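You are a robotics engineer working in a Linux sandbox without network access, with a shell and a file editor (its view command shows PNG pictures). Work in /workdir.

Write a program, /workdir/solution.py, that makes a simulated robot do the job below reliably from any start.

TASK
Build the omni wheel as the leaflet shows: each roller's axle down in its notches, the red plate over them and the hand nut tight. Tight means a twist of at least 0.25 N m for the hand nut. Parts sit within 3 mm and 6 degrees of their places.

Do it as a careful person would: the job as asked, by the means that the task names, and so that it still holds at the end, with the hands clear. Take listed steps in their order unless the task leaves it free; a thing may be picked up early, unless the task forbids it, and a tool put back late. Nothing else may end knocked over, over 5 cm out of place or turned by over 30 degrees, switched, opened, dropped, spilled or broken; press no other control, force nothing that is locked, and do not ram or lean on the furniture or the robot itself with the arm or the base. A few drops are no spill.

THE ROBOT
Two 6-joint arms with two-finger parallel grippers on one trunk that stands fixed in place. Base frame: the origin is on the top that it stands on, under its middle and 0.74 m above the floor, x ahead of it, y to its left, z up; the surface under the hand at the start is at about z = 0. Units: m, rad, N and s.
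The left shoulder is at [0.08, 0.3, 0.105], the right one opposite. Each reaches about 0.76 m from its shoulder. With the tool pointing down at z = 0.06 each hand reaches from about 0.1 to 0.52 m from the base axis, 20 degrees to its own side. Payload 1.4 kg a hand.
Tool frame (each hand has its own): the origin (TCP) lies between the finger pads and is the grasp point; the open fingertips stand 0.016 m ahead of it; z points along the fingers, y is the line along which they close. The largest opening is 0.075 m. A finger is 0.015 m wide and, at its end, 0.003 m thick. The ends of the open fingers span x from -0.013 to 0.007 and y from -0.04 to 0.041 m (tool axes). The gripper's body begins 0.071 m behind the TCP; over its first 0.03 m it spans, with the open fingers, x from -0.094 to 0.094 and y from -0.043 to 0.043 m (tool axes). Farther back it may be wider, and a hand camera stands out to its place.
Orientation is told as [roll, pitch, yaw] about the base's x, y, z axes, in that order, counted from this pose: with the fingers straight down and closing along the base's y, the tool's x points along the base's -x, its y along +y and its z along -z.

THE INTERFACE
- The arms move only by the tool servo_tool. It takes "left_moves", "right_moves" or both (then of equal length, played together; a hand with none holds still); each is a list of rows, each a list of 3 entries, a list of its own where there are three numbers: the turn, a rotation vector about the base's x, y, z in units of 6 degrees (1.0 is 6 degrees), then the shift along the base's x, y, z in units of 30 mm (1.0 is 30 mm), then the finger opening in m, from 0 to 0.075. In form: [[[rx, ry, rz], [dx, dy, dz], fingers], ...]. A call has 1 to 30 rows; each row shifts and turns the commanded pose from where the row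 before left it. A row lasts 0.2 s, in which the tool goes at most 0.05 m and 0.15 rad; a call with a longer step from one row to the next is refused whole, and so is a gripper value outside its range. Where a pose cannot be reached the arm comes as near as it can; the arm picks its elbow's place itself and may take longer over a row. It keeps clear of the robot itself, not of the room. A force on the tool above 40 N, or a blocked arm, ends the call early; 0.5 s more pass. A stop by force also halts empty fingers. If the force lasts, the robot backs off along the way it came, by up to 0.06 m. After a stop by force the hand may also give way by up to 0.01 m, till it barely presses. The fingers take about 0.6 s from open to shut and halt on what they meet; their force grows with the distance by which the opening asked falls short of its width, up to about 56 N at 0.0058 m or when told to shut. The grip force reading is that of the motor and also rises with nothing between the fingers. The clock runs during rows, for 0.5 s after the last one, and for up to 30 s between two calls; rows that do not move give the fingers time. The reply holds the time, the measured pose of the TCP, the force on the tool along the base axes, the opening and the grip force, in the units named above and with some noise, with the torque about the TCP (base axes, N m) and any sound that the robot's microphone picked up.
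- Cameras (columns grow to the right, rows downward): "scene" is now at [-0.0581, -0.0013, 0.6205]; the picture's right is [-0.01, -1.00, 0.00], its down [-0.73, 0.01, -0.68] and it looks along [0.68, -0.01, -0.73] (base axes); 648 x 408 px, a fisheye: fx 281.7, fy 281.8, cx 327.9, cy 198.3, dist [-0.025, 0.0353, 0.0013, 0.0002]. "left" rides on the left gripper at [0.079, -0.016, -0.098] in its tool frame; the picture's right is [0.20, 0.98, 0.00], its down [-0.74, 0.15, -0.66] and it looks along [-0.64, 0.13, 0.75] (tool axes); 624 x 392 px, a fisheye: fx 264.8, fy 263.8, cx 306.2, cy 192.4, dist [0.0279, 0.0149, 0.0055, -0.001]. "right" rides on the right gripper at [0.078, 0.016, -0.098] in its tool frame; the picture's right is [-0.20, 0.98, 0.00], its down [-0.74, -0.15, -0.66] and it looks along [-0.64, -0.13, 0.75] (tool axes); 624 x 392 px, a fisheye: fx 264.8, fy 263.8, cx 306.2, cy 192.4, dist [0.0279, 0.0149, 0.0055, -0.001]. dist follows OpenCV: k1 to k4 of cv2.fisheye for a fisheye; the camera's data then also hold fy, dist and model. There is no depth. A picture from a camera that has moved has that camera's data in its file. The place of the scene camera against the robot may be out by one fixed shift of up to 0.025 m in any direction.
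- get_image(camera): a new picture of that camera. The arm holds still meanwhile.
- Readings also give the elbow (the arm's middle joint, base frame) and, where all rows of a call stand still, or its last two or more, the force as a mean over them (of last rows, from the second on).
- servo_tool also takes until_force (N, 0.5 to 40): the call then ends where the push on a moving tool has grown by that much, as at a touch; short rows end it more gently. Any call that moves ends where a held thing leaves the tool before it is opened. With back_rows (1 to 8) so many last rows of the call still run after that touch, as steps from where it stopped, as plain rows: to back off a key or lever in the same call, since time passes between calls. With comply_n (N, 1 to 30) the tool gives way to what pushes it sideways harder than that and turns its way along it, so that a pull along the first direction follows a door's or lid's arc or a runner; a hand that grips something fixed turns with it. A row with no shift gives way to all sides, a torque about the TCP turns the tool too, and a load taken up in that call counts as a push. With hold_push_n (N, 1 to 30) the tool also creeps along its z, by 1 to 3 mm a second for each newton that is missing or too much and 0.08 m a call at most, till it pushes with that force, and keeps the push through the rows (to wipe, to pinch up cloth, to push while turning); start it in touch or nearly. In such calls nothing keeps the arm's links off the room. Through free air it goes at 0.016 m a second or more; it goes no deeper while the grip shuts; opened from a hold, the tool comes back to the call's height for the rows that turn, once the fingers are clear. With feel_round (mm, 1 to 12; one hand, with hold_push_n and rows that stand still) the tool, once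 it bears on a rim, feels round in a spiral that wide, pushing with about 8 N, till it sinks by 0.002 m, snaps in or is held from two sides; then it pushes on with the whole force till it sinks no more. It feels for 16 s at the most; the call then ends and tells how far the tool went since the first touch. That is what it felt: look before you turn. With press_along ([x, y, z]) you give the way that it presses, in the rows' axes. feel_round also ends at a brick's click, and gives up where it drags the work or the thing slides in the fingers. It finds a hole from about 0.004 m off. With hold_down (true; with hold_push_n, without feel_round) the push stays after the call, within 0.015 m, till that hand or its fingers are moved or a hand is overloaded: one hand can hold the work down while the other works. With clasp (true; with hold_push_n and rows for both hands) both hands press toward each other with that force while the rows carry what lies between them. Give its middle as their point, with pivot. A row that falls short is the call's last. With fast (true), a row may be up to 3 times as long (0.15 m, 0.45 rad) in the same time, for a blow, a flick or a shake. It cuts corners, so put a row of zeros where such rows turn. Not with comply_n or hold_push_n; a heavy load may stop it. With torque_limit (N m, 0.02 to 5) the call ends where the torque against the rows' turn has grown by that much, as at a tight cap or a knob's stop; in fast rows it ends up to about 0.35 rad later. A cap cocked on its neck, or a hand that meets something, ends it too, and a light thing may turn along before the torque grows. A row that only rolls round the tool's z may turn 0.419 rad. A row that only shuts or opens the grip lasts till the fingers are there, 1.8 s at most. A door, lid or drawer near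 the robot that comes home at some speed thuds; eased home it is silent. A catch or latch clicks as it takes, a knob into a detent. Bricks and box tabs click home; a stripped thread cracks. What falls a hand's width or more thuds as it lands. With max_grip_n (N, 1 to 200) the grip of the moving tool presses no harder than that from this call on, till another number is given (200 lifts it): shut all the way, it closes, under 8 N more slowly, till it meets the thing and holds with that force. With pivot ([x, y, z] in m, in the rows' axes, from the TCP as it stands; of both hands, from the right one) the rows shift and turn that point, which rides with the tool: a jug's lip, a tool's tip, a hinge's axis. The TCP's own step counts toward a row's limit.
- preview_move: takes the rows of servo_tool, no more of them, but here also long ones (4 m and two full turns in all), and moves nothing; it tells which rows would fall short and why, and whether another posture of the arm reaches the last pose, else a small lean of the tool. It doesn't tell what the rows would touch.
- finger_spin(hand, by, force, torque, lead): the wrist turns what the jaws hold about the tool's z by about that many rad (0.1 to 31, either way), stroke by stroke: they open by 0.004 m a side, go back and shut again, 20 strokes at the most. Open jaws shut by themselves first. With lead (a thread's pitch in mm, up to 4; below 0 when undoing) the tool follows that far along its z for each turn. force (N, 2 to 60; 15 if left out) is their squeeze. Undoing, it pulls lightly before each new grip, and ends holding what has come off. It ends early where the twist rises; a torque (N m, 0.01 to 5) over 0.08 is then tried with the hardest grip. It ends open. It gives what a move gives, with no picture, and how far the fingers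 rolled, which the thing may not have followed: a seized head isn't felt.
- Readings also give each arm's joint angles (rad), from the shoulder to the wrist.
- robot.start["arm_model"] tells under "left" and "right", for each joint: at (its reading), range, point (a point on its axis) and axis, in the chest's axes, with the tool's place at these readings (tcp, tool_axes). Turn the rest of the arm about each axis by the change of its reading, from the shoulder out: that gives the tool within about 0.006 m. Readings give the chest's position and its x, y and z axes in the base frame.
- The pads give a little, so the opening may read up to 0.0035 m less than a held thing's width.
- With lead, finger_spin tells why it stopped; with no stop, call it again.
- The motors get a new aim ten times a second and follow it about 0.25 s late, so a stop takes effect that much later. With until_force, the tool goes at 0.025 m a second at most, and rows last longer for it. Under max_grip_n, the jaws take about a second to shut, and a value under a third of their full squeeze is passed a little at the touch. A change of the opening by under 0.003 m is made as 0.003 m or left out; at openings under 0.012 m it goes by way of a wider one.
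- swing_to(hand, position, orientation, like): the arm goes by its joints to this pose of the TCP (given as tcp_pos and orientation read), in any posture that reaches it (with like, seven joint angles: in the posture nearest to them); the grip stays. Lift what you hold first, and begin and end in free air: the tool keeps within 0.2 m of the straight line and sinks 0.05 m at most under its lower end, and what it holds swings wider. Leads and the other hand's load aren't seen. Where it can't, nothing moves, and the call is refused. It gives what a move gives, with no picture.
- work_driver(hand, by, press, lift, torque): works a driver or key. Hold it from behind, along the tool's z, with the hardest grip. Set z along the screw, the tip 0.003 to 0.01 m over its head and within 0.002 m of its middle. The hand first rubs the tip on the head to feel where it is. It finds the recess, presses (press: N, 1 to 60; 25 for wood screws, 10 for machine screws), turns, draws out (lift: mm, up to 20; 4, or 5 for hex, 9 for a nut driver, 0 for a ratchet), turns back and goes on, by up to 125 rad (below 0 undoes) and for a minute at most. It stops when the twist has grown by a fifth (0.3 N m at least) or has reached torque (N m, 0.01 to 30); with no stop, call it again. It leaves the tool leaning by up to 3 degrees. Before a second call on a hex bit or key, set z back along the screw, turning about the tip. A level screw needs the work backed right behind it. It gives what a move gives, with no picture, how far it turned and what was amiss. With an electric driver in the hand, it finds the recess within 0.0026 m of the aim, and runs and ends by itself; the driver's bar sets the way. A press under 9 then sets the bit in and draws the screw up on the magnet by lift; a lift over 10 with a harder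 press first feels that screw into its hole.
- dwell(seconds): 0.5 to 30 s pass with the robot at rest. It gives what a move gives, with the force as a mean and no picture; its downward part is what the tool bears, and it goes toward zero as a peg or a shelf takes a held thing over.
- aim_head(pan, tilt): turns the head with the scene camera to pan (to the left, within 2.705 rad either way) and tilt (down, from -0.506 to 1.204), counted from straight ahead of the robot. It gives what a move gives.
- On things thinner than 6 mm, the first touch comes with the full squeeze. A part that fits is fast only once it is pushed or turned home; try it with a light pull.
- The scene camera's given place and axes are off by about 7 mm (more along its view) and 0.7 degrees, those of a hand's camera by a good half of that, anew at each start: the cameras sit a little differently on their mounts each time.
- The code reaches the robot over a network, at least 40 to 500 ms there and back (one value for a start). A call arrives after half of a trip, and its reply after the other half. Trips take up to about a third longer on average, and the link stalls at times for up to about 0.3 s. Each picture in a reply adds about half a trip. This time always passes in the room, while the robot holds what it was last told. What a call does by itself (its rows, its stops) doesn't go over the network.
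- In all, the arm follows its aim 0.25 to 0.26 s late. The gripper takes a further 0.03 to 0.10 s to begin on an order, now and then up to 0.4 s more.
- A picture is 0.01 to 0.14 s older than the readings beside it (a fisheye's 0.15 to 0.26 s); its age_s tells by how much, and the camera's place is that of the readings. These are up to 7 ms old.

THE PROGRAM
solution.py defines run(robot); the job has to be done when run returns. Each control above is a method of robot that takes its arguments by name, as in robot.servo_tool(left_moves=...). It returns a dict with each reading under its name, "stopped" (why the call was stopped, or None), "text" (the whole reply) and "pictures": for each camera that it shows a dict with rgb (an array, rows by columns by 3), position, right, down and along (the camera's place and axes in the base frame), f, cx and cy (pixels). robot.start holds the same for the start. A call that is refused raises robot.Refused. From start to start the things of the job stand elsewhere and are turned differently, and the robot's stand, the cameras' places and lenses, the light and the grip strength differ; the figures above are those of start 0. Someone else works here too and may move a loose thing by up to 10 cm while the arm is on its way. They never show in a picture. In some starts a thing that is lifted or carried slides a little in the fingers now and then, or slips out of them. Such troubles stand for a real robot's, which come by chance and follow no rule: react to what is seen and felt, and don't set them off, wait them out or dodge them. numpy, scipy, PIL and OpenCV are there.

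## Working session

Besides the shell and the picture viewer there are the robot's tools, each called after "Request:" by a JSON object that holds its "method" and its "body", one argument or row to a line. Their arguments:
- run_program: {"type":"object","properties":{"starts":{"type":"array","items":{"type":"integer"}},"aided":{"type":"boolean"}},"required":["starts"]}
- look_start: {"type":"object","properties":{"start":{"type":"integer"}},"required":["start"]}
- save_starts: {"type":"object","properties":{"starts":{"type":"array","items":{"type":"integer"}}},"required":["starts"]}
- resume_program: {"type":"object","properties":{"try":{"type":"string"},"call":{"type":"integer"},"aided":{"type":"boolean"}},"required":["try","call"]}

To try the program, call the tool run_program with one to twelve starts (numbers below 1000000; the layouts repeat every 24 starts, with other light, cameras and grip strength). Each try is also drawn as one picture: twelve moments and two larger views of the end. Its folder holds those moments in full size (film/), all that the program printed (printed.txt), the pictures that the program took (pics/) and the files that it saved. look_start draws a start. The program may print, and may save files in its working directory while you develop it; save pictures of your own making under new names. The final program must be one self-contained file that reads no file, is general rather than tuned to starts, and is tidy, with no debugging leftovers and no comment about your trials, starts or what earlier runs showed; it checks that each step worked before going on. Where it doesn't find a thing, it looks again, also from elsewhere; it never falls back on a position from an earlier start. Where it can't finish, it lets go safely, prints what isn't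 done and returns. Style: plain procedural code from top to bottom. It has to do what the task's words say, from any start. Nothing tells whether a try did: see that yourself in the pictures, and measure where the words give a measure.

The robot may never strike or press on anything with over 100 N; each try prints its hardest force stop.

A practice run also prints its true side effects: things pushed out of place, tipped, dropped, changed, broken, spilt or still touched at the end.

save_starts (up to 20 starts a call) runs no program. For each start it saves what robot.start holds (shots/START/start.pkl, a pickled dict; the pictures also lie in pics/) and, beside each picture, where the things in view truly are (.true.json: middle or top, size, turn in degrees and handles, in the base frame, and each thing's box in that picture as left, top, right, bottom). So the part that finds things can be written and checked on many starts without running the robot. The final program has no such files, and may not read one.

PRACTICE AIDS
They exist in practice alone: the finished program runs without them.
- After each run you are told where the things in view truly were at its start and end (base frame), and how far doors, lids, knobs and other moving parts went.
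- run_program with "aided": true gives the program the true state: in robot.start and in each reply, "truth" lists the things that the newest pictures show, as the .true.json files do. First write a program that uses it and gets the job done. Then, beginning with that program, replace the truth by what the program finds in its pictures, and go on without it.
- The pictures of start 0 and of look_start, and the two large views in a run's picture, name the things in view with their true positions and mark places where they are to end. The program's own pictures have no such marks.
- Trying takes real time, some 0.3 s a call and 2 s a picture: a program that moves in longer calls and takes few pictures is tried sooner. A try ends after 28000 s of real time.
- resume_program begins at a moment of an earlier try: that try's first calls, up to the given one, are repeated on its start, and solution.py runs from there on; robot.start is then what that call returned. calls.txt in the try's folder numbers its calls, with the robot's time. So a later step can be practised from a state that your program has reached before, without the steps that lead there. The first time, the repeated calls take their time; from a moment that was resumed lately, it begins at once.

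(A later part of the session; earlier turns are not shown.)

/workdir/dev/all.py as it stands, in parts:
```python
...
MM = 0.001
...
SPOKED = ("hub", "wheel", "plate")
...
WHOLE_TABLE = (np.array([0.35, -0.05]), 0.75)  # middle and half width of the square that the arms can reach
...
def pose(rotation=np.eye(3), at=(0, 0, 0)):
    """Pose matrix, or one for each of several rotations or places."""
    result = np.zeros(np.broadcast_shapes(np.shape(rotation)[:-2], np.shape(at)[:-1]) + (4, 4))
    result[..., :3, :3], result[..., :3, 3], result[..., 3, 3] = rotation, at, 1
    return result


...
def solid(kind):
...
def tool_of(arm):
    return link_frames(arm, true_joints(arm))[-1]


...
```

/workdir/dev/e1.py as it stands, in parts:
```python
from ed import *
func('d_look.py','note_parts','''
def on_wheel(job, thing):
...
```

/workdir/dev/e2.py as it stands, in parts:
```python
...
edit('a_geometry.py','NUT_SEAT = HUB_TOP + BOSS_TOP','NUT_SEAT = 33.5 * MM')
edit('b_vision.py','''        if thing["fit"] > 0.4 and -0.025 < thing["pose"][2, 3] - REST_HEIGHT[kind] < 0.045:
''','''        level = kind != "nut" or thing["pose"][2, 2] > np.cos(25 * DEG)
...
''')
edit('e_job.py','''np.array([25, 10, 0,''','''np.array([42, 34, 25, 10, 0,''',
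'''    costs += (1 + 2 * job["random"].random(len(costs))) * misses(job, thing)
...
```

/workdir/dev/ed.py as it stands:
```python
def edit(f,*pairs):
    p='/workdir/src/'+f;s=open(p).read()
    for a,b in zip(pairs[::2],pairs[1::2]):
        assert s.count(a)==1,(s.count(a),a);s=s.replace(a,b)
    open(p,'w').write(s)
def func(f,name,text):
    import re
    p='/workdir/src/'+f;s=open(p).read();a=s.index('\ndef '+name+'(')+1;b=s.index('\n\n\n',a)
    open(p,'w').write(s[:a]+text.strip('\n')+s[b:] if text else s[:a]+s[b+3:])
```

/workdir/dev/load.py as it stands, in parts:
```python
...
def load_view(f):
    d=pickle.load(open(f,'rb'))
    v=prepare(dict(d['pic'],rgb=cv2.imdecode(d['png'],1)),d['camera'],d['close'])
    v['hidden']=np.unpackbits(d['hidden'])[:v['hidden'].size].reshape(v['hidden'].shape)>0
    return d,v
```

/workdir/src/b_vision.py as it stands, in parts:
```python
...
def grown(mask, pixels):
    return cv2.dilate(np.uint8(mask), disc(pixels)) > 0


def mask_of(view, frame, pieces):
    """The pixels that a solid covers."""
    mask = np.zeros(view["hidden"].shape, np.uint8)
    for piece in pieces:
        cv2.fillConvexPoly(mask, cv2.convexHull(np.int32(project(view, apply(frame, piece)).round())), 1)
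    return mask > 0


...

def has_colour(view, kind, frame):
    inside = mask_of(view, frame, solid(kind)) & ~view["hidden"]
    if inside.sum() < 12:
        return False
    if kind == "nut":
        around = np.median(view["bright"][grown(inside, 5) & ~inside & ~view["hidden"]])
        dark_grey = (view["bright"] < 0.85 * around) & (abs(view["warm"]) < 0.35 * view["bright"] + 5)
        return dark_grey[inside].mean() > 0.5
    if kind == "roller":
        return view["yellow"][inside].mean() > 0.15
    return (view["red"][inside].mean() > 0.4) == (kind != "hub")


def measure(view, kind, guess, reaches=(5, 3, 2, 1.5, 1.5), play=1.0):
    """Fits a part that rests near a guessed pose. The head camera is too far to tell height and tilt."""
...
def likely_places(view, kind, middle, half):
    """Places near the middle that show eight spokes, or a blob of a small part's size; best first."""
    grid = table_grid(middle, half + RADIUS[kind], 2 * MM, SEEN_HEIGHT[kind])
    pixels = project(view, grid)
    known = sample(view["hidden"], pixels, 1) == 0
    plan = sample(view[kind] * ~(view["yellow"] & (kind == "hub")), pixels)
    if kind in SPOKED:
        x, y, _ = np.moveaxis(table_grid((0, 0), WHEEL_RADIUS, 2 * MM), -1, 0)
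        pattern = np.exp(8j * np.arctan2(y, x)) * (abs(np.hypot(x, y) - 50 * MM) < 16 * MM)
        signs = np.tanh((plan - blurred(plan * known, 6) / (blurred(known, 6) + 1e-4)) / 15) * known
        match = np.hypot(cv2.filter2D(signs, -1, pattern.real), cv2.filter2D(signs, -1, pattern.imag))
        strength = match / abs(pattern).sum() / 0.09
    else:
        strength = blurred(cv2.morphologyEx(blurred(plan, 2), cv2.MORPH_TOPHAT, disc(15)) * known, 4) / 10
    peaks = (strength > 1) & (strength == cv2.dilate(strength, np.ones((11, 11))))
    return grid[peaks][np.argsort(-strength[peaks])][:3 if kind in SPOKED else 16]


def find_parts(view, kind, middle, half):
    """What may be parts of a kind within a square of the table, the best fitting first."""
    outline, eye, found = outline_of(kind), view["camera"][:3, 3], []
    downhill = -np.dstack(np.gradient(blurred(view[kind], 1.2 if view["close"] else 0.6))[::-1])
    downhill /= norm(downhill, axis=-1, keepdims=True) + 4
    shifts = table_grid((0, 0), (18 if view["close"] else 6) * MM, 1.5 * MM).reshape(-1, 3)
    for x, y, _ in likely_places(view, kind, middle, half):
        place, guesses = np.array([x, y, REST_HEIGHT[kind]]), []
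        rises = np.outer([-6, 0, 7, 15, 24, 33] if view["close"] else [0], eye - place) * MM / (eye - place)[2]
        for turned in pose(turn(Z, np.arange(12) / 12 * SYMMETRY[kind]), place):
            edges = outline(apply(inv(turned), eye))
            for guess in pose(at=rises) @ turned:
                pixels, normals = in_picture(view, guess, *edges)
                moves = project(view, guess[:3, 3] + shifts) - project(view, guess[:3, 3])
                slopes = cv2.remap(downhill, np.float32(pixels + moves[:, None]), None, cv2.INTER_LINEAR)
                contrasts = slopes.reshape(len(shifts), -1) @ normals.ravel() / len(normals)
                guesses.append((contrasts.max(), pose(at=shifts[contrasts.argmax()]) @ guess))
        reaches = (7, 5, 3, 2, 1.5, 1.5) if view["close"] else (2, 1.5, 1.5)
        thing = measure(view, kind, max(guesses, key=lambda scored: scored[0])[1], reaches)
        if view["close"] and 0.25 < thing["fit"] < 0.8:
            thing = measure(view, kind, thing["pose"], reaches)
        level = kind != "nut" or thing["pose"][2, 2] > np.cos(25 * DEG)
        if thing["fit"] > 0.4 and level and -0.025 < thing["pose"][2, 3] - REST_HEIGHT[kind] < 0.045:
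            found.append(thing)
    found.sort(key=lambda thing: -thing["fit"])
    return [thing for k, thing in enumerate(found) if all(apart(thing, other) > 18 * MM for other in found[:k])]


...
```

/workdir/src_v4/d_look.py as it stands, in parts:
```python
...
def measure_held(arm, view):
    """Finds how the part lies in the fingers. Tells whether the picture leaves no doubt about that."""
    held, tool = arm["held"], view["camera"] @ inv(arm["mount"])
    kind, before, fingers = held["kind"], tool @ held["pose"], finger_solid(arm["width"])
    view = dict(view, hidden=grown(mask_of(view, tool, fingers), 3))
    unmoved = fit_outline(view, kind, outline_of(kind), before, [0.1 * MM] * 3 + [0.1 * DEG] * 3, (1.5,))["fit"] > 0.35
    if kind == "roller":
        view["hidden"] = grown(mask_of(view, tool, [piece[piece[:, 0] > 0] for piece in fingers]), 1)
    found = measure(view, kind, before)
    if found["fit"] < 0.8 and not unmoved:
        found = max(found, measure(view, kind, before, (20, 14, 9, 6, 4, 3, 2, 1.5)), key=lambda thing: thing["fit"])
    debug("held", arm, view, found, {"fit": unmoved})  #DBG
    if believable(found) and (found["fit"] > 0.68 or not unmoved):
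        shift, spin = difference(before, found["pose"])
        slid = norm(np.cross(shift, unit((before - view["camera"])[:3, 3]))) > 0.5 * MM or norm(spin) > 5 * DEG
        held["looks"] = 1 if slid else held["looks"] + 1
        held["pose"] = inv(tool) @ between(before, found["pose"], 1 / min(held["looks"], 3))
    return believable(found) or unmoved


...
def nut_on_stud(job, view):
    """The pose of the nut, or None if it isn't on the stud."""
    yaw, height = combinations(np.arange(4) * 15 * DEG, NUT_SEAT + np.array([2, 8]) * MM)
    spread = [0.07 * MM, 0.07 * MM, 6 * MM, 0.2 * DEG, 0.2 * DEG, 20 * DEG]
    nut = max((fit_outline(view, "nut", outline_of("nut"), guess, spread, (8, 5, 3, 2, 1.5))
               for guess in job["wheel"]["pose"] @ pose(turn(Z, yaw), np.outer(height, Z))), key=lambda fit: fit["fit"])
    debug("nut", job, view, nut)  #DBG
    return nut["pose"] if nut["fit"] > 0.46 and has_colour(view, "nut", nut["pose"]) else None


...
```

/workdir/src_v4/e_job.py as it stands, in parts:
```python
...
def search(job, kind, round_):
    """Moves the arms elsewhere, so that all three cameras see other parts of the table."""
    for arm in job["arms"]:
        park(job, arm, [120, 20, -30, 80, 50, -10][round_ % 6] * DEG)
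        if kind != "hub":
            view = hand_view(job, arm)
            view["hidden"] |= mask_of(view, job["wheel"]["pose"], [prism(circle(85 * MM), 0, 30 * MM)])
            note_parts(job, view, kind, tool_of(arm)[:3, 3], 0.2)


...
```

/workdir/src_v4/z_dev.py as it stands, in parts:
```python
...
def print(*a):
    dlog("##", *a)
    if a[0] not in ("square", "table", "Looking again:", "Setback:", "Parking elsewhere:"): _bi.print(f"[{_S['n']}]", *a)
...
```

View /workdir/dev/m.png

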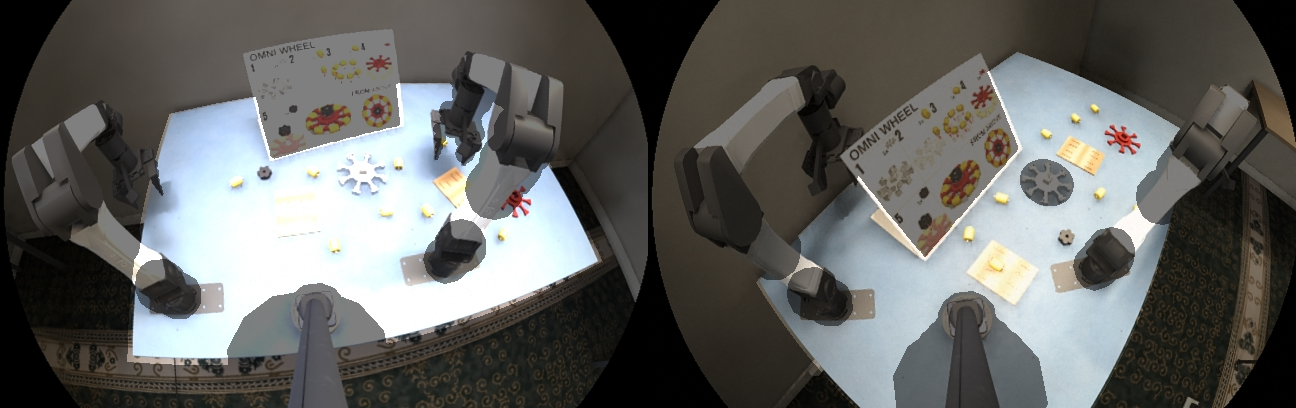

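```bash
cd /workdir/dev && python - <<'EOF'
from ed import *
edit('b_vision.py','''        return view["yellow"][inside].mean() > 0.15''','''        washed_out = (view["bright"] > 230) & (view["roller"] > 12)
        return (view["yellow"] | washed_out)[inside].mean() > 0.15''',
'[:3 if kind in SPOKED else 16]','[:3 if kind in SPOKED else 24]')
edit('d_look.py','''    return nut["pose"] if nut["fit"] > 0.46 and has_colour(view, "nut", nut["pose"]) else None''',
'''    inside = mask_of(view, nut["pose"], solid("nut")) & ~view["hidden"]
    return nut["pose"] if nut["fit"] > 0.42 and view["red"][inside].mean() < 0.4 else None''',
'''    found = measure(view, kind, before)
    if found["fit"] < 0.8 and not unmoved:
        found = max(found, measure(view, kind, before, (20, 14, 9, 6, 4, 3, 2, 1.5)), key=lambda thing: thing["fit"])
''','''    found, steady = measure(view, kind, before), measure(view, kind, before, play=0.1)
    if held["looks"] and steady["fit"] > found["fit"] - 0.04:
        found = steady
    if found["fit"] < 0.8 and not unmoved:
        found = max(found, measure(view, kind, before, (20, 14, 9, 6, 4, 3, 2, 1.5)), key=lambda thing: thing["fit"])
''')
edit('e_job.py','[120, 20, -30, 80, 50, -10][round_ % 6]','[120, 20, -30, 80, -60, 50][round_ % 6]','tool_of(arm)[:3, 3], 0.2)','tool_of(arm)[:3, 3], 0.25)')
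EOF
python t_recall.py '02[36]_*'; python - <<'EOF'
from load import *
d,v=load_view('/workdir/runs/023_start7/v/0004_survey.pkl')
print(np.round(likely_places(v,'nut',*WHOLE_TABLE)*1000)[:,:2].tolist())
print([(round(t['fit'],2),(t['pose'][:2,3]*1000).round()) for t in find_parts(v,'nut',*WHOLE_TABLE)])
EOF
```

```text
146 [(('nut', 'falseweak'), 72), (('nut', 'miss'), 2), (('nut', 'ok'), 137), (('nut', 'weak'), 3), (('plate', 'ok'), 26), (('roller', 'false'), 381), (('roller', 'falseweak'), 422), (('roller', 'ok'), 381), (('roller', 'weak'), 4)]
roller false 023_start10/v/0004_survey.pkl [0.228, -0.008, 0.012]
roller false 023_start10/v/0004_survey.pkl [0.123, -0.05, 0.012]
roller false 023_start10/v/0004_survey.pkl [0.153, -0.08, 0.012]
roller false 023_start10/v/0046_survey.pkl [0.198, -0.041, 0.012]
roller false 023_start10/v/0108_survey.pkl [0.197, 0.021, 0.012]
roller false 023_start10/v/0194_survey.pkl [0.153, -0.081, 0.012]
roller false 023_start10/v/0290_survey.pkl [0.459, -0.291, 0.012]
roller false 023_start10/v/0346_survey.pkl [0.153, -0.078, 0.012]
roller false 023_start15/v/0004_survey.pkl [0.503, -0.33, 0.012]
roller false 023_start15/v/0004_survey.pkl [0.212, -0.021, 0.012]
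roller false 023_start15/v/0004_survey.pkl [0.175, -0.066, 0.012]
roller false 023_start15/v/0004_survey.pkl [0.122, -0.011, 0.012]
roller false 023_start15/v/0042_survey.pkl [0.175, -0.066, 0.012]
roller false 023_start15/v/0042_survey.pkl [0.476, -0.262, 0.012]
roller false 023_start15/v/0110_survey.pkl [0.174, -0.066, 0.012]
roller false 023_start15/v/0110_survey.pkl [0.474, -0.357, 0.012]
roller false 023_start15/v/0171_survey.pkl [0.46, -0.383, 0.012]
roller false 023_start15/v/0171_survey.pkl [0.436, -0.314, 0.012]
roller false 023_start15/v/0171_survey.pkl [0.122, -0.011, 0.013]
roller false 023_start15/v/0226_survey.pkl [0.18, 0.04, 0.012]
roller false 023_start15/v/0226_survey.pkl [0.152, -0.082, 0.012]
roller false 023_start15/v/0226_survey.pkl [0.106, -0.033, 0.012]
roller false 023_start15/v/0301_survey.pkl [0.437, -0.317, 0.012]
roller false 023_start16/v/0022_survey.pkl [0.48, -0.353, 0.012]
roller false 023_start16/v/0022_survey.pkl [0.218, -0.021, 0.012]
roller false 023_start16/v/0062_survey.pkl [0.475, -0.26, 0.012]
roller false 023_start16/v/0062_survey.pkl [0.179, 0.04, 0.012]
roller false 023_start16/v/0062_survey.pkl [0.435, -0.312, 0.012]
roller false 023_start16/v/0062_survey.pkl [0.148, -0.038, 0.012]
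roller false 023_start16/v/0062_survey.pkl [0.105, -0.027, 0.012]
roller false 023_start16/v/0104_survey.pkl [0.179, 0.04, 0.012]
roller false 023_start16/v/0104_survey.pkl [0.152, -0.08, 0.012]
roller false 023_start16/v/0104_survey.pkl [0.226, -0.006, 0.012]
roller false 023_start16/v/0152_survey.pkl [0.434, -0.312, 0.012]
roller false 023_start16/v/0195_survey.pkl [0.431, -0.307, 0.012]
roller false 023_start16/v/0241_survey.pkl [0.415, -0.004, 0.012]
roller false 023_start16/v/0241_survey.pkl [0.508, -0.328, 0.012]
roller false 023_start16/v/0241_survey.pkl [0.127, -0.012, 0.012]
roller false 023_start16/v/0241_survey.pkl [0.217, -0.022, 0.012]
roller false 023_start17/v/0004_survey.pkl [0.179, -0.03, 0.012]
roller false 023_start17/v/0045_survey.pkl [0.179, -0.03, 0.012]
roller false 023_start17/v/0119_survey.pkl [0.479, -0.333, 0.012]
roller false 023_start17/v/0119_survey.pkl [0.227, -0.077, 0.012]
roller false 023_start17/v/0119_survey.pkl [0.179, -0.03, 0.012]
roller false 023_start17/v/0183_survey.pkl [0.226, -0.078, 0.012]
roller false 023_start17/v/0242_survey.pkl [0.179, -0.03, 0.012]
roller false 023_start17/v/0319_survey.pkl [0.179, -0.03, 0.012]
roller false 023_start19/v/0044_survey.pkl [0.104, -0.119, 0.012]
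roller false 023_start19/v/0184_survey.pkl [0.104, -0.12, 0.012]
roller false 023_start19/v/0184_survey.pkl [0.139, -0.019, 0.012]
roller false 023_start19/v/0278_survey.pkl [0.14, -0.019, 0.012]
roller false 023_start22/v/0004_survey.pkl [0.23, -0.278, 0.012]
roller false 023_start22/v/0004_survey.pkl [0.272, -0.273, 0.012]
roller false 023_start22/v/0045_survey.pkl [0.196, -0.344, 0.012]
roller false 023_start22/v/0144_survey.pkl [0.291, 0.065, 0.012]
roller false 023_start22/v/0144_survey.pkl [0.293, -0.273, 0.012]
roller false 023_start22/v/0144_survey.pkl [0.203, -0.309, 0.012]
roller false 023_start22/v/0215_survey.pkl [0.259, 0.128, 0.012]
roller false 023_start22/v/0276_survey.pkl [0.264, 0.116, 0.013]
roller false 023_start22/v/0276_survey.pkl [0.231, -0.343, 0.012]
roller false 023_start22/v/0276_survey.pkl [0.27, -0.272, 0.012]
roller false 023_start22/v/0276_survey.pkl [0.295, -0.272, 0.012]
roller false 023_start22/v/0276_survey.pkl [0.228, -0.319, 0.012]
roller false 023_start22/v/0351_survey.pkl [0.263, 0.109, 0.012]
roller false 023_start22/v/0351_survey.pkl [0.202, 0.112, 0.012]
roller false 023_start22/v/0351_survey.pkl [0.196, -0.344, 0.012]
roller false 023_start22/v/0351_survey.pkl [0.197, -0.276, 0.012]
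roller false 023_start3/v/0004_survey.pkl [0.847, -0.083, 0.012]
roller false 023_start3/v/0004_survey.pkl [0.615, -0.108, 0.012]
roller false 023_start3/v/0004_survey.pkl [0.871, -0.076, 0.012]
roller false 023_start3/v/0004_survey.pkl [0.568, -0.113, 0.012]
roller false 023_start3/v/0004_survey.pkl [0.152, -0.083, 0.012]
roller false 023_start3/v/0004_survey.pkl [0.227, -0.007, 0.012]
roller false 023_start3/v/0044_survey.pkl [0.868, -0.08, 0.012]
roller false 023_start3/v/0044_survey.pkl [0.613, -0.107, 0.012]
roller false 023_start3/v/0044_survey.pkl [0.57, -0.113, 0.012]
roller false 023_start3/v/0044_survey.pkl [0.31, 0.218, 0.012]
roller false 023_start3/v/0044_survey.pkl [0.152, -0.084, 0.012]
roller false 023_start3/v/0044_survey.pkl [0.178, 0.04, 0.012]
roller false 023_start3/v/0044_survey.pkl [0.192, -0.042, 0.012]
roller false 023_start3/v/0108_survey.pkl [0.873, -0.08, 0.012]
roller false 023_start3/v/0108_survey.pkl [0.617, -0.108, 0.012]
roller false 023_start3/v/0108_survey.pkl [0.574, -0.112, 0.012]
roller false 023_start3/v/0108_survey.pkl [0.31, 0.218, 0.012]
roller false 023_start3/v/0108_survey.pkl [0.178, 0.04, 0.012]
roller false 023_start3/v/0108_survey.pkl [0.827, -0.081, 0.012]
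roller false 023_start3/v/0108_survey.pkl [0.334, 0.231, 0.012]
roller false 023_start3/v/0160_survey.pkl [0.834, -0.079, 0.012]
roller false 023_start3/v/0160_survey.pkl [0.616, -0.107, 0.012]
roller false 023_start3/v/0160_survey.pkl [0.572, -0.112, 0.012]
roller false 023_start3/v/0160_survey.pkl [0.152, -0.082, 0.012]
roller false 023_start3/v/0160_survey.pkl [0.873, -0.078, 0.012]
roller false 023_start3/v/0160_survey.pkl [0.179, 0.04, 0.012]
roller false 023_start3/v/0160_survey.pkl [0.319, 0.219, 0.012]
roller false 023_start3/v/0160_survey.pkl [0.227, -0.008, 0.012]
roller false 023_start3/v/0160_survey.pkl [0.192, -0.042, 0.012]
roller false 023_start3/v/0203_survey.pkl [0.835, -0.079, 0.012]
roller false 023_start3/v/0203_survey.pkl [0.616, -0.108, 0.012]
roller false 023_start3/v/0203_survey.pkl [0.865, -0.081, 0.012]
roller false 023_start3/v/0203_survey.pkl [0.151, -0.083, 0.012]
roller false 023_start3/v/0203_survey.pkl [0.569, -0.112, 0.012]
roller false 023_start3/v/0203_survey.pkl [0.327, 0.225, 0.012]
roller false 023_start3/v/0203_survey.pkl [0.179, 0.04, 0.012]
roller false 023_start3/v/0261_survey.pkl [0.833, -0.083, 0.012]
roller false 023_start3/v/0261_survey.pkl [0.542, -0.114, 0.012]
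roller false 023_start3/v/0261_survey.pkl [0.152, -0.083, 0.012]
roller false 023_start3/v/0261_survey.pkl [0.619, -0.108, 0.012]
roller false 023_start3/v/0261_survey.pkl [0.866, -0.082, 0.012]
roller false 023_start3/v/0261_survey.pkl [0.311, 0.218, 0.012]
roller false 023_start4/v/0004_survey.pkl [0.494, -0.321, 0.012]
roller false 023_start4/v/0004_survey.pkl [0.209, -0.017, 0.012]
roller false 023_start4/v/0004_survey.pkl [0.444, -0.373, 0.012]
roller false 023_start4/v/0102_survey.pkl [0.514, -0.315, 0.012]
roller false 023_start4/v/0102_survey.pkl [0.209, -0.018, 0.012]
roller false 023_start4/v/0102_survey.pkl [0.167, -0.061, 0.012]
roller false 023_start4/v/0102_survey.pkl [0.494, -0.298, 0.012]
roller false 023_start4/v/0102_survey.pkl [0.459, -0.314, 0.012]
roller false 023_start4/v/0102_survey.pkl [0.456, -0.374, 0.012]
roller false 023_start4/v/0212_survey.pkl [0.173, -0.065, 0.012]
roller false 023_start4/v/0212_survey.pkl [0.185, 0.008, 0.012]
roller false 023_start4/v/0212_survey.pkl [0.486, -0.278, 0.012]
roller false 023_start4/v/0212_survey.pkl [0.125, -0.015, 0.012]
roller false 023_start4/v/0270_survey.pkl [0.46, -0.317, 0.012]
roller false 023_start4/v/0270_survey.pkl [0.208, -0.017, 0.012]
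roller false 023_start4/v/0359_survey.pkl [0.457, -0.314, 0.012]
roller false 023_start4/v/0359_survey.pkl [0.209, -0.017, 0.012]
roller false 023_start4/v/0359_survey.pkl [0.166, -0.06, 0.012]
roller false 023_start4/v/0409_survey.pkl [0.439, -0.302, 0.012]
roller false 023_start4/v/0409_survey.pkl [0.514, -0.299, 0.012]
roller false 023_start4/v/0409_survey.pkl [0.476, -0.26, 0.012]
roller false 023_start4/v/0409_survey.pkl [0.209, -0.017, 0.012]
roller false 023_start4/v/0409_survey.pkl [0.166, -0.06, 0.012]
roller false 023_start6/v/0279_survey.pkl [0.45, -0.331, 0.012]
roller false 023_start7/v/0004_survey.pkl [0.094, -0.04, 0.012]
nut miss 023_start7/v/0004_survey.pkl [0.15, -0.256, 0.009]
roller false 023_start7/v/0408_survey.pkl [0.147, -0.093, 0.012]
roller false 023_start7/v/0408_survey.pkl [0.104, -0.136, 0.012]
nut weak 023_start7/v/0408_survey.pkl [0.15, -0.256, 0.009]
roller false 023_start7/v/0504_survey.pkl [0.459, -0.382, 0.012]
roller false 023_start7/v/0504_survey.pkl [0.406, -0.332, 0.012]
roller false 023_start7/v/0594_survey.pkl [0.405, -0.333, 0.013]
roller false 023_start7/v/0692_survey.pkl [0.153, -0.076, 0.012]
roller false 023_start7/v/0692_survey.pkl [0.36, -0.382, 0.012]
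nut miss 023_start7/v/0692_survey.pkl [0.15, -0.256, 0.009]
roller weak 023_start8/v/0004_survey.pkl [0.147, -0.061, 0.012]
roller weak 023_start8/v/0004_survey.pkl [0.091, -0.496, 0.012]
roller false 023_start8/v/0004_survey.pkl [0.276, -0.373, 0.012]
roller weak 023_start8/v/0015_survey.pkl [0.359, -0.04, 0.012]
roller false 023_start8/v/0015_survey.pkl [0.267, -0.37, 0.012]
nut weak 023_start8/v/0015_survey.pkl [0.376, 0.088, 0.009]
roller weak 023_start8/v/0050_survey.pkl [0.349, -0.271, 0.012]
roller false 023_start8/v/0050_survey.pkl [0.283, -0.017, 0.012]
roller false 023_start8/v/0050_survey.pkl [0.224, 0.048, 0.012]
roller false 023_start8/v/0050_survey.pkl [0.224, -0.017, 0.012]
roller false 023_start8/v/0110_survey.pkl [0.291, -0.429, 0.012]
roller false 023_start8/v/0110_survey.pkl [0.276, -0.373, 0.012]
roller false 023_start8/v/0110_survey.pkl [0.227, -0.394, 0.012]
roller false 023_start8/v/0228_survey.pkl [0.286, -0.388, 0.012]
roller false 026_start23/v/0004_survey.pkl [0.447, -0.056, 0.012]
roller false 026_start23/v/0004_survey.pkl [0.179, 0.039, 0.012]
roller false 026_start23/v/0004_survey.pkl [1.031, -0.232, 0.012]
roller false 026_start23/v/0004_survey.pkl [0.225, -0.008, 0.012]
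roller false 026_start23/v/0022_survey.pkl [1.032, -0.234, 0.012]
roller false 026_start23/v/0022_survey.pkl [0.179, 0.04, 0.012]
roller false 026_start23/v/0022_survey.pkl [0.225, -0.008, 0.012]
roller false 026_start23/v/0062_survey.pkl [0.445, -0.055, 0.012]
roller false 026_start23/v/0062_survey.pkl [0.179, 0.039, 0.012]
roller false 026_start23/v/0062_survey.pkl [1.031, -0.234, 0.012]
roller false 026_start23/v/0062_survey.pkl [0.152, -0.081, 0.012]
roller false 026_start23/v/0062_survey.pkl [0.225, -0.008, 0.012]
roller false 026_start23/v/0104_survey.pkl [0.447, -0.056, 0.012]
roller false 026_start23/v/0104_survey.pkl [0.179, 0.039, 0.012]
roller false 026_start23/v/0104_survey.pkl [0.152, -0.081, 0.012]
roller false 026_start23/v/0104_survey.pkl [0.225, -0.007, 0.012]
roller false 026_start23/v/0146_survey.pkl [0.445, -0.054, 0.012]
roller false 026_start23/v/0146_survey.pkl [0.413, -0.399, 0.012]
roller false 026_start23/v/0146_survey.pkl [1.032, -0.233, 0.012]
roller false 026_start23/v/0146_survey.pkl [0.151, -0.081, 0.012]
roller false 026_start23/v/0146_survey.pkl [0.179, 0.039, 0.012]
roller false 026_start23/v/0146_survey.pkl [0.225, -0.008, 0.012]
roller false 026_start23/v/0181_survey.pkl [0.446, -0.055, 0.012]
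roller false 026_start23/v/0181_survey.pkl [0.178, 0.039, 0.012]
roller false 026_start23/v/0181_survey.pkl [1.031, -0.233, 0.012]
roller false 026_start23/v/0181_survey.pkl [0.152, -0.081, 0.012]
roller false 026_start23/v/0181_survey.pkl [0.458, -0.387, 0.012]
roller false 026_start23/v/0181_survey.pkl [0.225, -0.008, 0.012]
roller false 026_start23/v/0226_survey.pkl [0.428, -0.407, 0.012]
roller false 026_start23/v/0226_survey.pkl [0.179, 0.04, 0.012]
roller false 026_start23/v/0226_survey.pkl [0.152, -0.082, 0.012]
roller false 026_start25/v/0004_survey.pkl [0.213, -0.088, 0.012]
roller false 026_start25/v/0004_survey.pkl [0.168, -0.133, 0.012]
roller false 026_start25/v/0004_survey.pkl [0.465, -0.454, 0.012]
roller false 026_start25/v/0065_survey.pkl [0.493, -0.417, 0.012]
roller false 026_start25/v/0065_survey.pkl [0.452, -0.378, 0.012]
roller false 026_start25/v/0065_survey.pkl [0.483, -0.337, 0.012]
roller false 026_start25/v/0065_survey.pkl [0.123, -0.079, 0.012]
roller false 026_start25/v/0065_survey.pkl [0.529, -0.394, 0.012]
roller false 026_start25/v/0149_survey.pkl [0.482, -0.336, 0.012]
roller false 026_start25/v/0149_survey.pkl [0.215, -0.088, 0.012]
roller false 026_start25/v/0149_survey.pkl [0.169, -0.043, 0.012]
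roller false 026_start25/v/0233_survey.pkl [0.106, -0.097, 0.012]
roller false 026_start25/v/0233_survey.pkl [0.176, -0.134, 0.012]
roller false 026_start25/v/0292_survey.pkl [0.144, -0.059, 0.012]
roller false 026_start25/v/0292_survey.pkl [0.227, -0.075, 0.012]
nut weak 026_start25/v/0292_survey.pkl [0.168, 0.044, 0.009]
roller false 026_start28/v/0004_survey.pkl [0.471, 0.008, 0.012]
roller false 026_start28/v/0004_survey.pkl [0.181, 0.038, 0.012]
roller false 026_start28/v/0004_survey.pkl [0.107, -0.035, 0.012]
roller false 026_start28/v/0004_survey.pkl [0.152, -0.081, 0.012]
roller false 026_start28/v/0004_survey.pkl [0.142, 0.007, 0.012]
roller false 026_start28/v/0043_survey.pkl [0.449, -0.331, 0.012]
roller false 026_start28/v/0043_survey.pkl [0.153, -0.081, 0.012]
roller false 026_start28/v/0043_survey.pkl [0.195, 0.023, 0.012]
roller false 026_start28/v/0043_survey.pkl [0.18, 0.039, 0.011]
roller false 026_start28/v/0043_survey.pkl [0.192, -0.041, 0.012]
roller false 026_start28/v/0106_survey.pkl [0.475, -0.357, 0.012]
roller false 026_start28/v/0106_survey.pkl [0.226, -0.008, 0.012]
roller false 026_start28/v/0106_survey.pkl [0.108, -0.035, 0.012]
roller false 026_start28/v/0106_survey.pkl [0.18, 0.039, 0.012]
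roller false 026_start28/v/0106_survey.pkl [0.153, -0.081, 0.012]
roller false 026_start28/v/0161_survey.pkl [0.107, -0.034, 0.012]
roller false 026_start28/v/0161_survey.pkl [0.145, 0.008, 0.012]
roller false 026_start28/v/0214_survey.pkl [0.477, 0.003, 0.012]
roller false 026_start28/v/0214_survey.pkl [0.499, -0.333, 0.012]
roller false 026_start28/v/0214_survey.pkl [0.182, 0.038, 0.012]
roller false 026_start28/v/0214_survey.pkl [0.436, -0.319, 0.012]
roller false 026_start28/v/0214_survey.pkl [0.152, -0.081, 0.012]
roller false 026_start28/v/0214_survey.pkl [0.226, -0.008, 0.012]
roller false 026_start28/v/0214_survey.pkl [0.462, -0.345, 0.012]
roller false 026_start28/v/0214_survey.pkl [0.107, -0.035, 0.012]
roller false 026_start28/v/0281_survey.pkl [0.473, 0.008, 0.012]
roller false 026_start28/v/0281_survey.pkl [0.153, -0.081, 0.012]
roller false 026_start28/v/0281_survey.pkl [0.446, -0.33, 0.012]
roller false 026_start28/v/0281_survey.pkl [0.108, -0.034, 0.012]
roller false 026_start28/v/0281_survey.pkl [0.181, 0.038, 0.012]
roller false 026_start28/v/0281_survey.pkl [0.226, -0.007, 0.011]
roller false 026_start30/v/0004_survey.pkl [0.151, -0.08, 0.013]
roller false 026_start30/v/0004_survey.pkl [0.106, -0.034, 0.012]
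roller false 026_start30/v/0004_survey.pkl [0.179, 0.04, 0.011]
roller false 026_start30/v/0004_survey.pkl [0.225, -0.007, 0.012]
roller false 026_start30/v/0235_survey.pkl [0.225, -0.007, 0.012]
roller false 026_start30/v/0235_survey.pkl [0.447, -0.33, 0.012]
roller false 026_start30/v/0235_survey.pkl [0.178, 0.04, 0.012]
roller false 026_start30/v/0235_survey.pkl [0.151, -0.081, 0.012]
roller false 026_start30/v/0235_survey.pkl [0.105, -0.034, 0.012]
roller false 026_start30/v/0407_survey.pkl [0.47, -0.356, 0.012]
roller false 026_start30/v/0407_survey.pkl [0.469, -0.299, 0.012]
roller false 026_start30/v/0526_survey.pkl [0.151, -0.081, 0.012]
roller false 026_start30/v/0526_survey.pkl [0.118, -0.047, 0.013]
roller false 026_start30/v/0526_survey.pkl [0.145, 0.008, 0.012]
roller false 026_start30/v/0526_survey.pkl [0.104, -0.034, 0.012]
roller false 026_start30/v/0614_survey.pkl [0.179, 0.04, 0.011]
roller false 026_start30/v/0614_survey.pkl [0.447, -0.33, 0.011]
roller false 026_start30/v/0614_survey.pkl [0.105, -0.034, 0.012]
roller false 026_start30/v/0614_survey.pkl [0.151, -0.081, 0.013]
roller false 026_start30/v/0614_survey.pkl [0.225, -0.007, 0.012]
roller false 026_start30/v/0614_survey.pkl [0.485, -0.315, 0.012]
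roller false 026_start30/v/0701_survey.pkl [0.151, -0.081, 0.012]
roller false 026_start30/v/0701_survey.pkl [0.462, -0.345, 0.012]
roller false 026_start30/v/0701_survey.pkl [0.105, -0.033, 0.012]
roller false 026_start30/v/0701_survey.pkl [0.178, 0.04, 0.012]
roller false 026_start30/v/0701_survey.pkl [0.225, -0.007, 0.011]
roller false 026_start31/v/0004_survey.pkl [0.082, -0.151, 0.012]
roller false 026_start31/v/0068_survey.pkl [0.082, -0.151, 0.012]
roller false 026_start31/v/0150_survey.pkl [0.156, -0.077, 0.012]
roller false 026_start31/v/0150_survey.pkl [0.034, -0.098, 0.012]
roller false 026_start31/v/0150_survey.pkl [0.082, -0.151, 0.012]
roller false 026_start31/v/0150_survey.pkl [0.109, -0.03, 0.012]
roller false 026_start31/v/0217_survey.pkl [0.034, -0.104, 0.012]
roller false 026_start31/v/0296_survey.pkl [0.082, -0.151, 0.012]
roller false 026_start31/v/0296_survey.pkl [0.373, -0.394, 0.012]
roller false 026_start31/v/0296_survey.pkl [0.109, -0.03, 0.012]
roller false 026_start31/v/0329_survey.pkl [0.109, -0.029, 0.012]
roller false 026_start31/v/0329_survey.pkl [0.156, -0.077, 0.012]
roller false 026_start33/v/0004_survey.pkl [0.17, -0.132, 0.012]
roller false 026_start33/v/0004_survey.pkl [0.2, -0.031, 0.012]
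roller false 026_start33/v/0004_survey.pkl [0.137, -0.013, 0.012]
roller false 026_start33/v/0040_survey.pkl [0.137, -0.013, 0.013]
roller false 026_start33/v/0040_survey.pkl [0.171, -0.132, 0.012]
roller false 026_start33/v/0040_survey.pkl [0.2, -0.03, 0.012]
roller false 026_start33/v/0124_survey.pkl [0.137, -0.013, 0.012]
roller false 026_start33/v/0124_survey.pkl [0.171, -0.132, 0.012]
roller false 026_start33/v/0172_survey.pkl [0.171, -0.132, 0.012]
roller false 026_start33/v/0172_survey.pkl [0.137, -0.013, 0.012]
roller false 026_start33/v/0211_survey.pkl [0.137, -0.013, 0.012]
roller false 026_start33/v/0211_survey.pkl [0.171, -0.132, 0.012]
roller false 026_start33/v/0258_survey.pkl [0.17, -0.13, 0.012]
roller false 026_start33/v/0258_survey.pkl [0.533, -0.365, 0.012]
roller false 026_start36/v/0004_survey.pkl [0.151, -0.151, 0.012]
roller false 026_start36/v/0004_survey.pkl [0.104, -0.105, 0.012]
roller false 026_start36/v/0021_survey.pkl [0.103, -0.105, 0.012]
roller false 026_start36/v/0021_survey.pkl [0.202, -0.053, 0.012]
roller false 026_start36/v/0021_survey.pkl [0.179, -0.031, 0.012]
roller false 026_start36/v/0021_survey.pkl [0.121, -0.123, 0.012]
roller false 026_start36/v/0062_survey.pkl [0.105, -0.105, 0.012]
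roller false 026_start36/v/0062_survey.pkl [0.179, -0.03, 0.012]
roller false 026_start36/v/0062_survey.pkl [0.225, -0.077, 0.012]
roller false 026_start36/v/0105_survey.pkl [0.151, -0.152, 0.012]
roller false 026_start36/v/0105_survey.pkl [0.226, -0.077, 0.012]
roller false 026_start36/v/0105_survey.pkl [0.133, -0.134, 0.012]
roller false 026_start36/v/0105_survey.pkl [0.179, -0.03, 0.012]
roller false 026_start36/v/0105_survey.pkl [0.103, -0.105, 0.012]
roller false 026_start36/v/0140_survey.pkl [0.15, -0.152, 0.012]
roller false 026_start36/v/0140_survey.pkl [0.103, -0.106, 0.012]
roller false 026_start36/v/0140_survey.pkl [0.19, -0.111, 0.013]
roller false 026_start36/v/0186_survey.pkl [0.226, -0.077, 0.012]
roller false 026_start36/v/0186_survey.pkl [0.151, -0.152, 0.012]
roller false 026_start36/v/0186_survey.pkl [0.179, -0.03, 0.012]
roller false 026_start36/v/0186_survey.pkl [0.209, -0.06, 0.012]
roller false 026_start36/v/0235_survey.pkl [0.151, -0.151, 0.012]
roller false 026_start36/v/0235_survey.pkl [0.225, -0.078, 0.012]
roller false 026_start36/v/0235_survey.pkl [0.179, -0.03, 0.012]
roller false 026_start36/v/0235_survey.pkl [0.436, -0.39, 0.012]
roller false 026_start36/v/0235_survey.pkl [0.105, -0.104, 0.013]
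roller false 026_start37/v/0004_survey.pkl [0.275, 0.165, 0.012]
roller false 026_start37/v/0004_survey.pkl [0.274, -0.173, 0.012]
roller false 026_start37/v/0004_survey.pkl [0.373, 0.128, 0.012]
roller false 026_start37/v/0004_survey.pkl [0.283, 0.186, 0.012]
roller false 026_start37/v/0004_survey.pkl [0.383, 0.153, 0.012]
roller false 026_start37/v/0042_survey.pkl [0.275, 0.165, 0.012]
roller false 026_start37/v/0042_survey.pkl [0.398, 0.188, 0.012]
roller false 026_start37/v/0042_survey.pkl [0.23, -0.245, 0.012]
roller false 026_start37/v/0042_survey.pkl [0.274, -0.173, 0.012]
roller false 026_start37/v/0042_survey.pkl [0.268, -0.245, 0.012]
roller false 026_start37/v/0042_survey.pkl [0.297, 0.223, 0.013]
roller false 026_start37/v/0113_survey.pkl [0.275, 0.165, 0.012]
roller false 026_start37/v/0113_survey.pkl [0.298, 0.224, 0.012]
roller false 026_start37/v/0172_survey.pkl [0.276, 0.165, 0.012]
roller false 026_start37/v/0172_survey.pkl [0.383, 0.154, 0.012]
roller false 026_start37/v/0172_survey.pkl [0.298, 0.224, 0.012]
roller false 026_start37/v/0172_survey.pkl [0.274, -0.173, 0.012]
roller false 026_start37/v/0237_survey.pkl [0.275, 0.164, 0.012]
roller false 026_start37/v/0237_survey.pkl [0.291, 0.206, 0.012]
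roller false 026_start37/v/0237_survey.pkl [0.299, 0.223, 0.012]
roller false 026_start42/v/0004_survey.pkl [1.049, -0.261, 0.012]
roller false 026_start42/v/0004_survey.pkl [0.178, 0.04, 0.012]
roller false 026_start42/v/0004_survey.pkl [0.151, -0.081, 0.012]
roller false 026_start42/v/0043_survey.pkl [0.178, 0.04, 0.012]
roller false 026_start42/v/0043_survey.pkl [0.151, -0.081, 0.012]
roller false 026_start42/v/0109_survey.pkl [0.449, -0.329, 0.011]
roller false 026_start42/v/0109_survey.pkl [0.151, -0.081, 0.012]
roller false 026_start42/v/0109_survey.pkl [0.178, 0.039, 0.012]
roller false 026_start42/v/0109_survey.pkl [0.225, -0.007, 0.012]
roller false 026_start42/v/0177_survey.pkl [0.503, -0.333, 0.011]
roller false 026_start42/v/0177_survey.pkl [0.178, 0.04, 0.012]
roller false 026_start42/v/0177_survey.pkl [0.151, -0.081, 0.012]
roller false 026_start42/v/0177_survey.pkl [0.466, -0.346, 0.012]
roller false 026_start42/v/0177_survey.pkl [0.435, -0.313, 0.012]
roller false 026_start42/v/0237_survey.pkl [0.178, 0.04, 0.012]
roller false 026_start44/v/0004_survey.pkl [0.136, -0.185, 0.012]
roller false 026_start44/v/0004_survey.pkl [0.158, -0.126, 0.012]
roller false 026_start44/v/0004_survey.pkl [0.098, -0.065, 0.012]
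roller false 026_start44/v/0004_survey.pkl [0.108, -0.177, 0.013]
roller false 026_start44/v/0062_survey.pkl [0.097, -0.065, 0.012]
roller false 026_start44/v/0062_survey.pkl [0.162, -0.081, 0.012]
roller false 026_start44/v/0062_survey.pkl [0.136, -0.185, 0.012]
roller false 026_start44/v/0148_survey.pkl [0.135, -0.185, 0.012]
roller false 026_start44/v/0148_survey.pkl [0.102, -0.176, 0.012]
roller false 026_start44/v/0232_survey.pkl [0.135, -0.185, 0.012]
roller false 026_start44/v/0292_survey.pkl [0.497, -0.388, 0.012]
roller false 026_start44/v/0292_survey.pkl [0.135, -0.184, 0.012]
roller false 026_start44/v/0292_survey.pkl [0.096, -0.174, 0.012]
roller false 026_start44/v/0346_survey.pkl [0.136, -0.184, 0.012]
roller false 026_start44/v/0346_survey.pkl [0.071, -0.164, 0.012]
roller false 026_start44/v/0346_survey.pkl [0.162, -0.081, 0.012]
roller false 026_start45/v/0004_survey.pkl [0.224, 0.08, 0.012]
roller false 026_start45/v/0004_survey.pkl [0.227, 0.151, 0.012]
roller false 026_start45/v/0004_survey.pkl [0.286, 0.145, 0.012]
roller false 026_start45/v/0004_survey.pkl [0.284, 0.079, 0.012]
roller false 026_start45/v/0004_survey.pkl [0.284, 0.106, 0.012]
roller false 026_start45/v/0120_survey.pkl [0.279, 0.08, 0.012]
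roller false 026_start45/v/0220_survey.pkl [0.285, 0.146, 0.012]
roller false 026_start45/v/0220_survey.pkl [0.226, 0.146, 0.012]
roller false 026_start45/v/0220_survey.pkl [0.295, -0.274, 0.012]
roller false 026_start45/v/0220_survey.pkl [0.224, 0.081, 0.012]
roller false 026_start45/v/0280_survey.pkl [0.223, 0.151, 0.012]
roller false 026_start45/v/0280_survey.pkl [0.284, 0.144, 0.012]
roller false 026_start45/v/0280_survey.pkl [0.287, 0.079, 0.012]
roller false 026_start45/v/0280_survey.pkl [0.222, 0.08, 0.012]
roller false 026_start45/v/0321_survey.pkl [0.224, 0.08, 0.012]
roller false 026_start45/v/0321_survey.pkl [0.227, 0.147, 0.012]
roller false 026_start45/v/0321_survey.pkl [0.286, 0.144, 0.012]
roller false 026_start45/v/0321_survey.pkl [0.294, -0.348, 0.012]
roller false 026_start45/v/0321_survey.pkl [0.204, -0.31, 0.012]
roller false 026_start45/v/0405_survey.pkl [0.205, -0.309, 0.012]
roller false 026_start45/v/0405_survey.pkl [0.285, 0.08, 0.012]
roller false 026_start45/v/0405_survey.pkl [0.223, 0.08, 0.012]
roller false 026_start45/v/0405_survey.pkl [0.205, -0.347, 0.012]
roller false 026_start45/v/0405_survey.pkl [0.285, 0.144, 0.012]
roller false 026_start45/v/0405_survey.pkl [0.246, -0.281, 0.012]
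[[430.0, -542.0], [210.0, -4.0], [408.0, -572.0], [464.0, -536.0], [418.0, -608.0], [140.0, -248.0], [492.0, -554.0], [462.0, -588.0], [446.0, -624.0], [500.0, -588.0], [454.0, -348.0], [304.0, -98.0], [480.0, -618.0], [174.0, -48.0], [400.0, -370.0], [116.0, -108.0], [534.0, -424.0], [190.0, 136.0], [474.0, -326.0], [390.0, -412.0], [146.0, 318.0], [584.0, -520.0], [80.0, -66.0], [32.0, -68.0]]
[]
```

```bash
cd /workdir/dev && python - <<'EOF'
from ed import *
func('b_vision.py','has_colour','''def has_colour(view, kind, frame):
    covered = mask_of(view, frame, solid(kind))
    inside, around = covered & ~view["hidden"], grown(covered, 5) & ~grown(covered, 1) & ~view["hidden"]
    if min(inside.sum(), around.sum()) < 12:
        return False
    if kind == "nut":
        dark = view["bright"] < 0.85 * np.median(view["bright"][around])
        return (dark & (abs(view["warm"]) < 0.35 * view["bright"] + 5))[inside].mean() > 0.5
    if kind == "roller":
        pale_in_glare = (view["bright"] > 230) & (view[kind] > max(np.percentile(view[kind][around], 90), 0) + 10)
        return view["yellow"][inside].mean() > 0.15 or pale_in_glare[inside].mean() > 0.35
    return (view["red"][inside].mean() > 0.4) == (kind != "hub")
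''')
edit('b_vision.py','(18 if view["close"] else 6) * MM','(18 if view["close"] else 10.5) * MM')
EOF
time python t_recall.py '02[36]_*' | head -24
```

```text
146 [(('nut', 'falseweak'), 83), (('nut', 'ok'), 140), (('nut', 'weak'), 2), (('plate', 'ok'), 26), (('roller', 'false'), 28), (('roller', 'falseweak'), 16), (('roller', 'ok'), 382), (('roller', 'weak'), 3)]
roller false 023_start16/v/0022_survey.pkl [0.478, -0.352, 0.012]
roller false 023_start16/v/0104_survey.pkl [0.152, -0.08, 0.012]
roller false 023_start4/v/0004_survey.pkl [0.494, -0.321, 0.012]
roller false 023_start4/v/0004_survey.pkl [0.209, -0.017, 0.012]
roller false 023_start4/v/0102_survey.pkl [0.209, -0.018, 0.012]
roller false 023_start4/v/0102_survey.pkl [0.167, -0.061, 0.012]
roller false 023_start4/v/0270_survey.pkl [0.208, -0.017, 0.012]
roller false 023_start4/v/0359_survey.pkl [0.209, -0.017, 0.012]
roller false 023_start4/v/0409_survey.pkl [0.439, -0.302, 0.012]
roller false 023_start4/v/0409_survey.pkl [0.209, -0.017, 0.012]
roller weak 023_start8/v/0004_survey.pkl [0.091, -0.496, 0.012]
roller false 023_start8/v/0004_survey.pkl [0.276, -0.373, 0.012]
roller weak 023_start8/v/0015_survey.pkl [0.359, -0.04, 0.012]
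nut weak 023_start8/v/0015_survey.pkl [0.376, 0.088, 0.009]
roller weak 023_start8/v/0050_survey.pkl [0.349, -0.271, 0.012]
roller false 023_start8/v/0050_survey.pkl [0.224, 0.048, 0.012]
roller false 023_start8/v/0050_survey.pkl [0.224, -0.017, 0.012]
roller false 023_start8/v/0110_survey.pkl [0.227, -0.394, 0.012]
roller false 026_start23/v/0004_survey.pkl [1.026, -0.231, 0.012]
roller false 026_start23/v/0022_survey.pkl [1.028, -0.231, 0.012]
roller false 026_start23/v/0062_survey.pkl [1.027, -0.231, 0.012]
roller false 026_start23/v/0104_survey.pkl [1.029, -0.231, 0.012]
roller false 026_start23/v/0146_survey.pkl [1.026, -0.231, 0.012]
real	1m37.692s
user	3m3.386s
sys	0m4.219s
```

```bash
cd /workdir/dev && sed -i 's/has_colour/colour_match/g' ../src/*.py && python - <<'EOF'
from ed import *
func('b_vision.py','colour_match','''def colour_match(view, kind, frame):
    """How well, from 0 to 1, the picture has a part's colour at a pose. In glare, rollers and wood look alike."""
    covered = mask_of(view, frame, solid(kind))
    inside, around = covered & ~view["hidden"], grown(covered, 5) & ~grown(covered, 1) & ~view["hidden"]
    if min(inside.sum(), around.sum()) < 12:
        return 0
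    if kind == "nut":
        dark = view["bright"] < 0.85 * np.median(view["bright"][around])
        return int((dark & (abs(view["warm"]) < 0.35 * view["bright"] + 5))[inside].mean() > 0.5)
    if kind in SPOKED:
        return int((view["red"][inside].mean() > 0.4) == (kind != "hub"))
    if view["yellow"][inside].mean() > 0.15:
        return 1
    pale = (view["bright"] > 230) & (view[kind] > max(np.percentile(view[kind][around], 90), 0) + 10)
    return (pale[inside].mean() > 0.35) * (0.8 if view["close"] else 0.66)
''')
EOF
time python t_recall.py '02[36]_*' | head -14
```

```text
146 [(('nut', 'falseweak'), 83), (('nut', 'ok'), 140), (('nut', 'weak'), 2), (('plate', 'ok'), 26), (('roller', 'false'), 9), (('roller', 'falseweak'), 20), (('roller', 'miss'), 1), (('roller', 'ok'), 373), (('roller', 'weak'), 11)]
roller false 023_start4/v/0409_survey.pkl [0.439, -0.302, 0.012]
roller weak 023_start8/v/0004_survey.pkl [0.147, -0.061, 0.012]
roller weak 023_start8/v/0004_survey.pkl [0.091, -0.496, 0.012]
roller weak 023_start8/v/0015_survey.pkl [0.359, -0.04, 0.012]
roller weak 023_start8/v/0015_survey.pkl [0.213, -0.2, 0.012]
nut weak 023_start8/v/0015_survey.pkl [0.376, 0.088, 0.009]
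roller weak 023_start8/v/0050_survey.pkl [0.147, -0.061, 0.012]
roller miss 023_start8/v/0050_survey.pkl [0.349, -0.271, 0.012]
roller false 026_start23/v/0004_survey.pkl [1.026, -0.231, 0.012]
roller false 026_start23/v/0022_survey.pkl [1.028, -0.231, 0.012]
roller false 026_start23/v/0062_survey.pkl [1.027, -0.231, 0.012]
roller false 026_start23/v/0104_survey.pkl [1.029, -0.231, 0.012]
roller false 026_start23/v/0146_survey.pkl [1.026, -0.231, 0.012]
real	1m42.091s
user	3m9.210s
sys	0m4.425s
```

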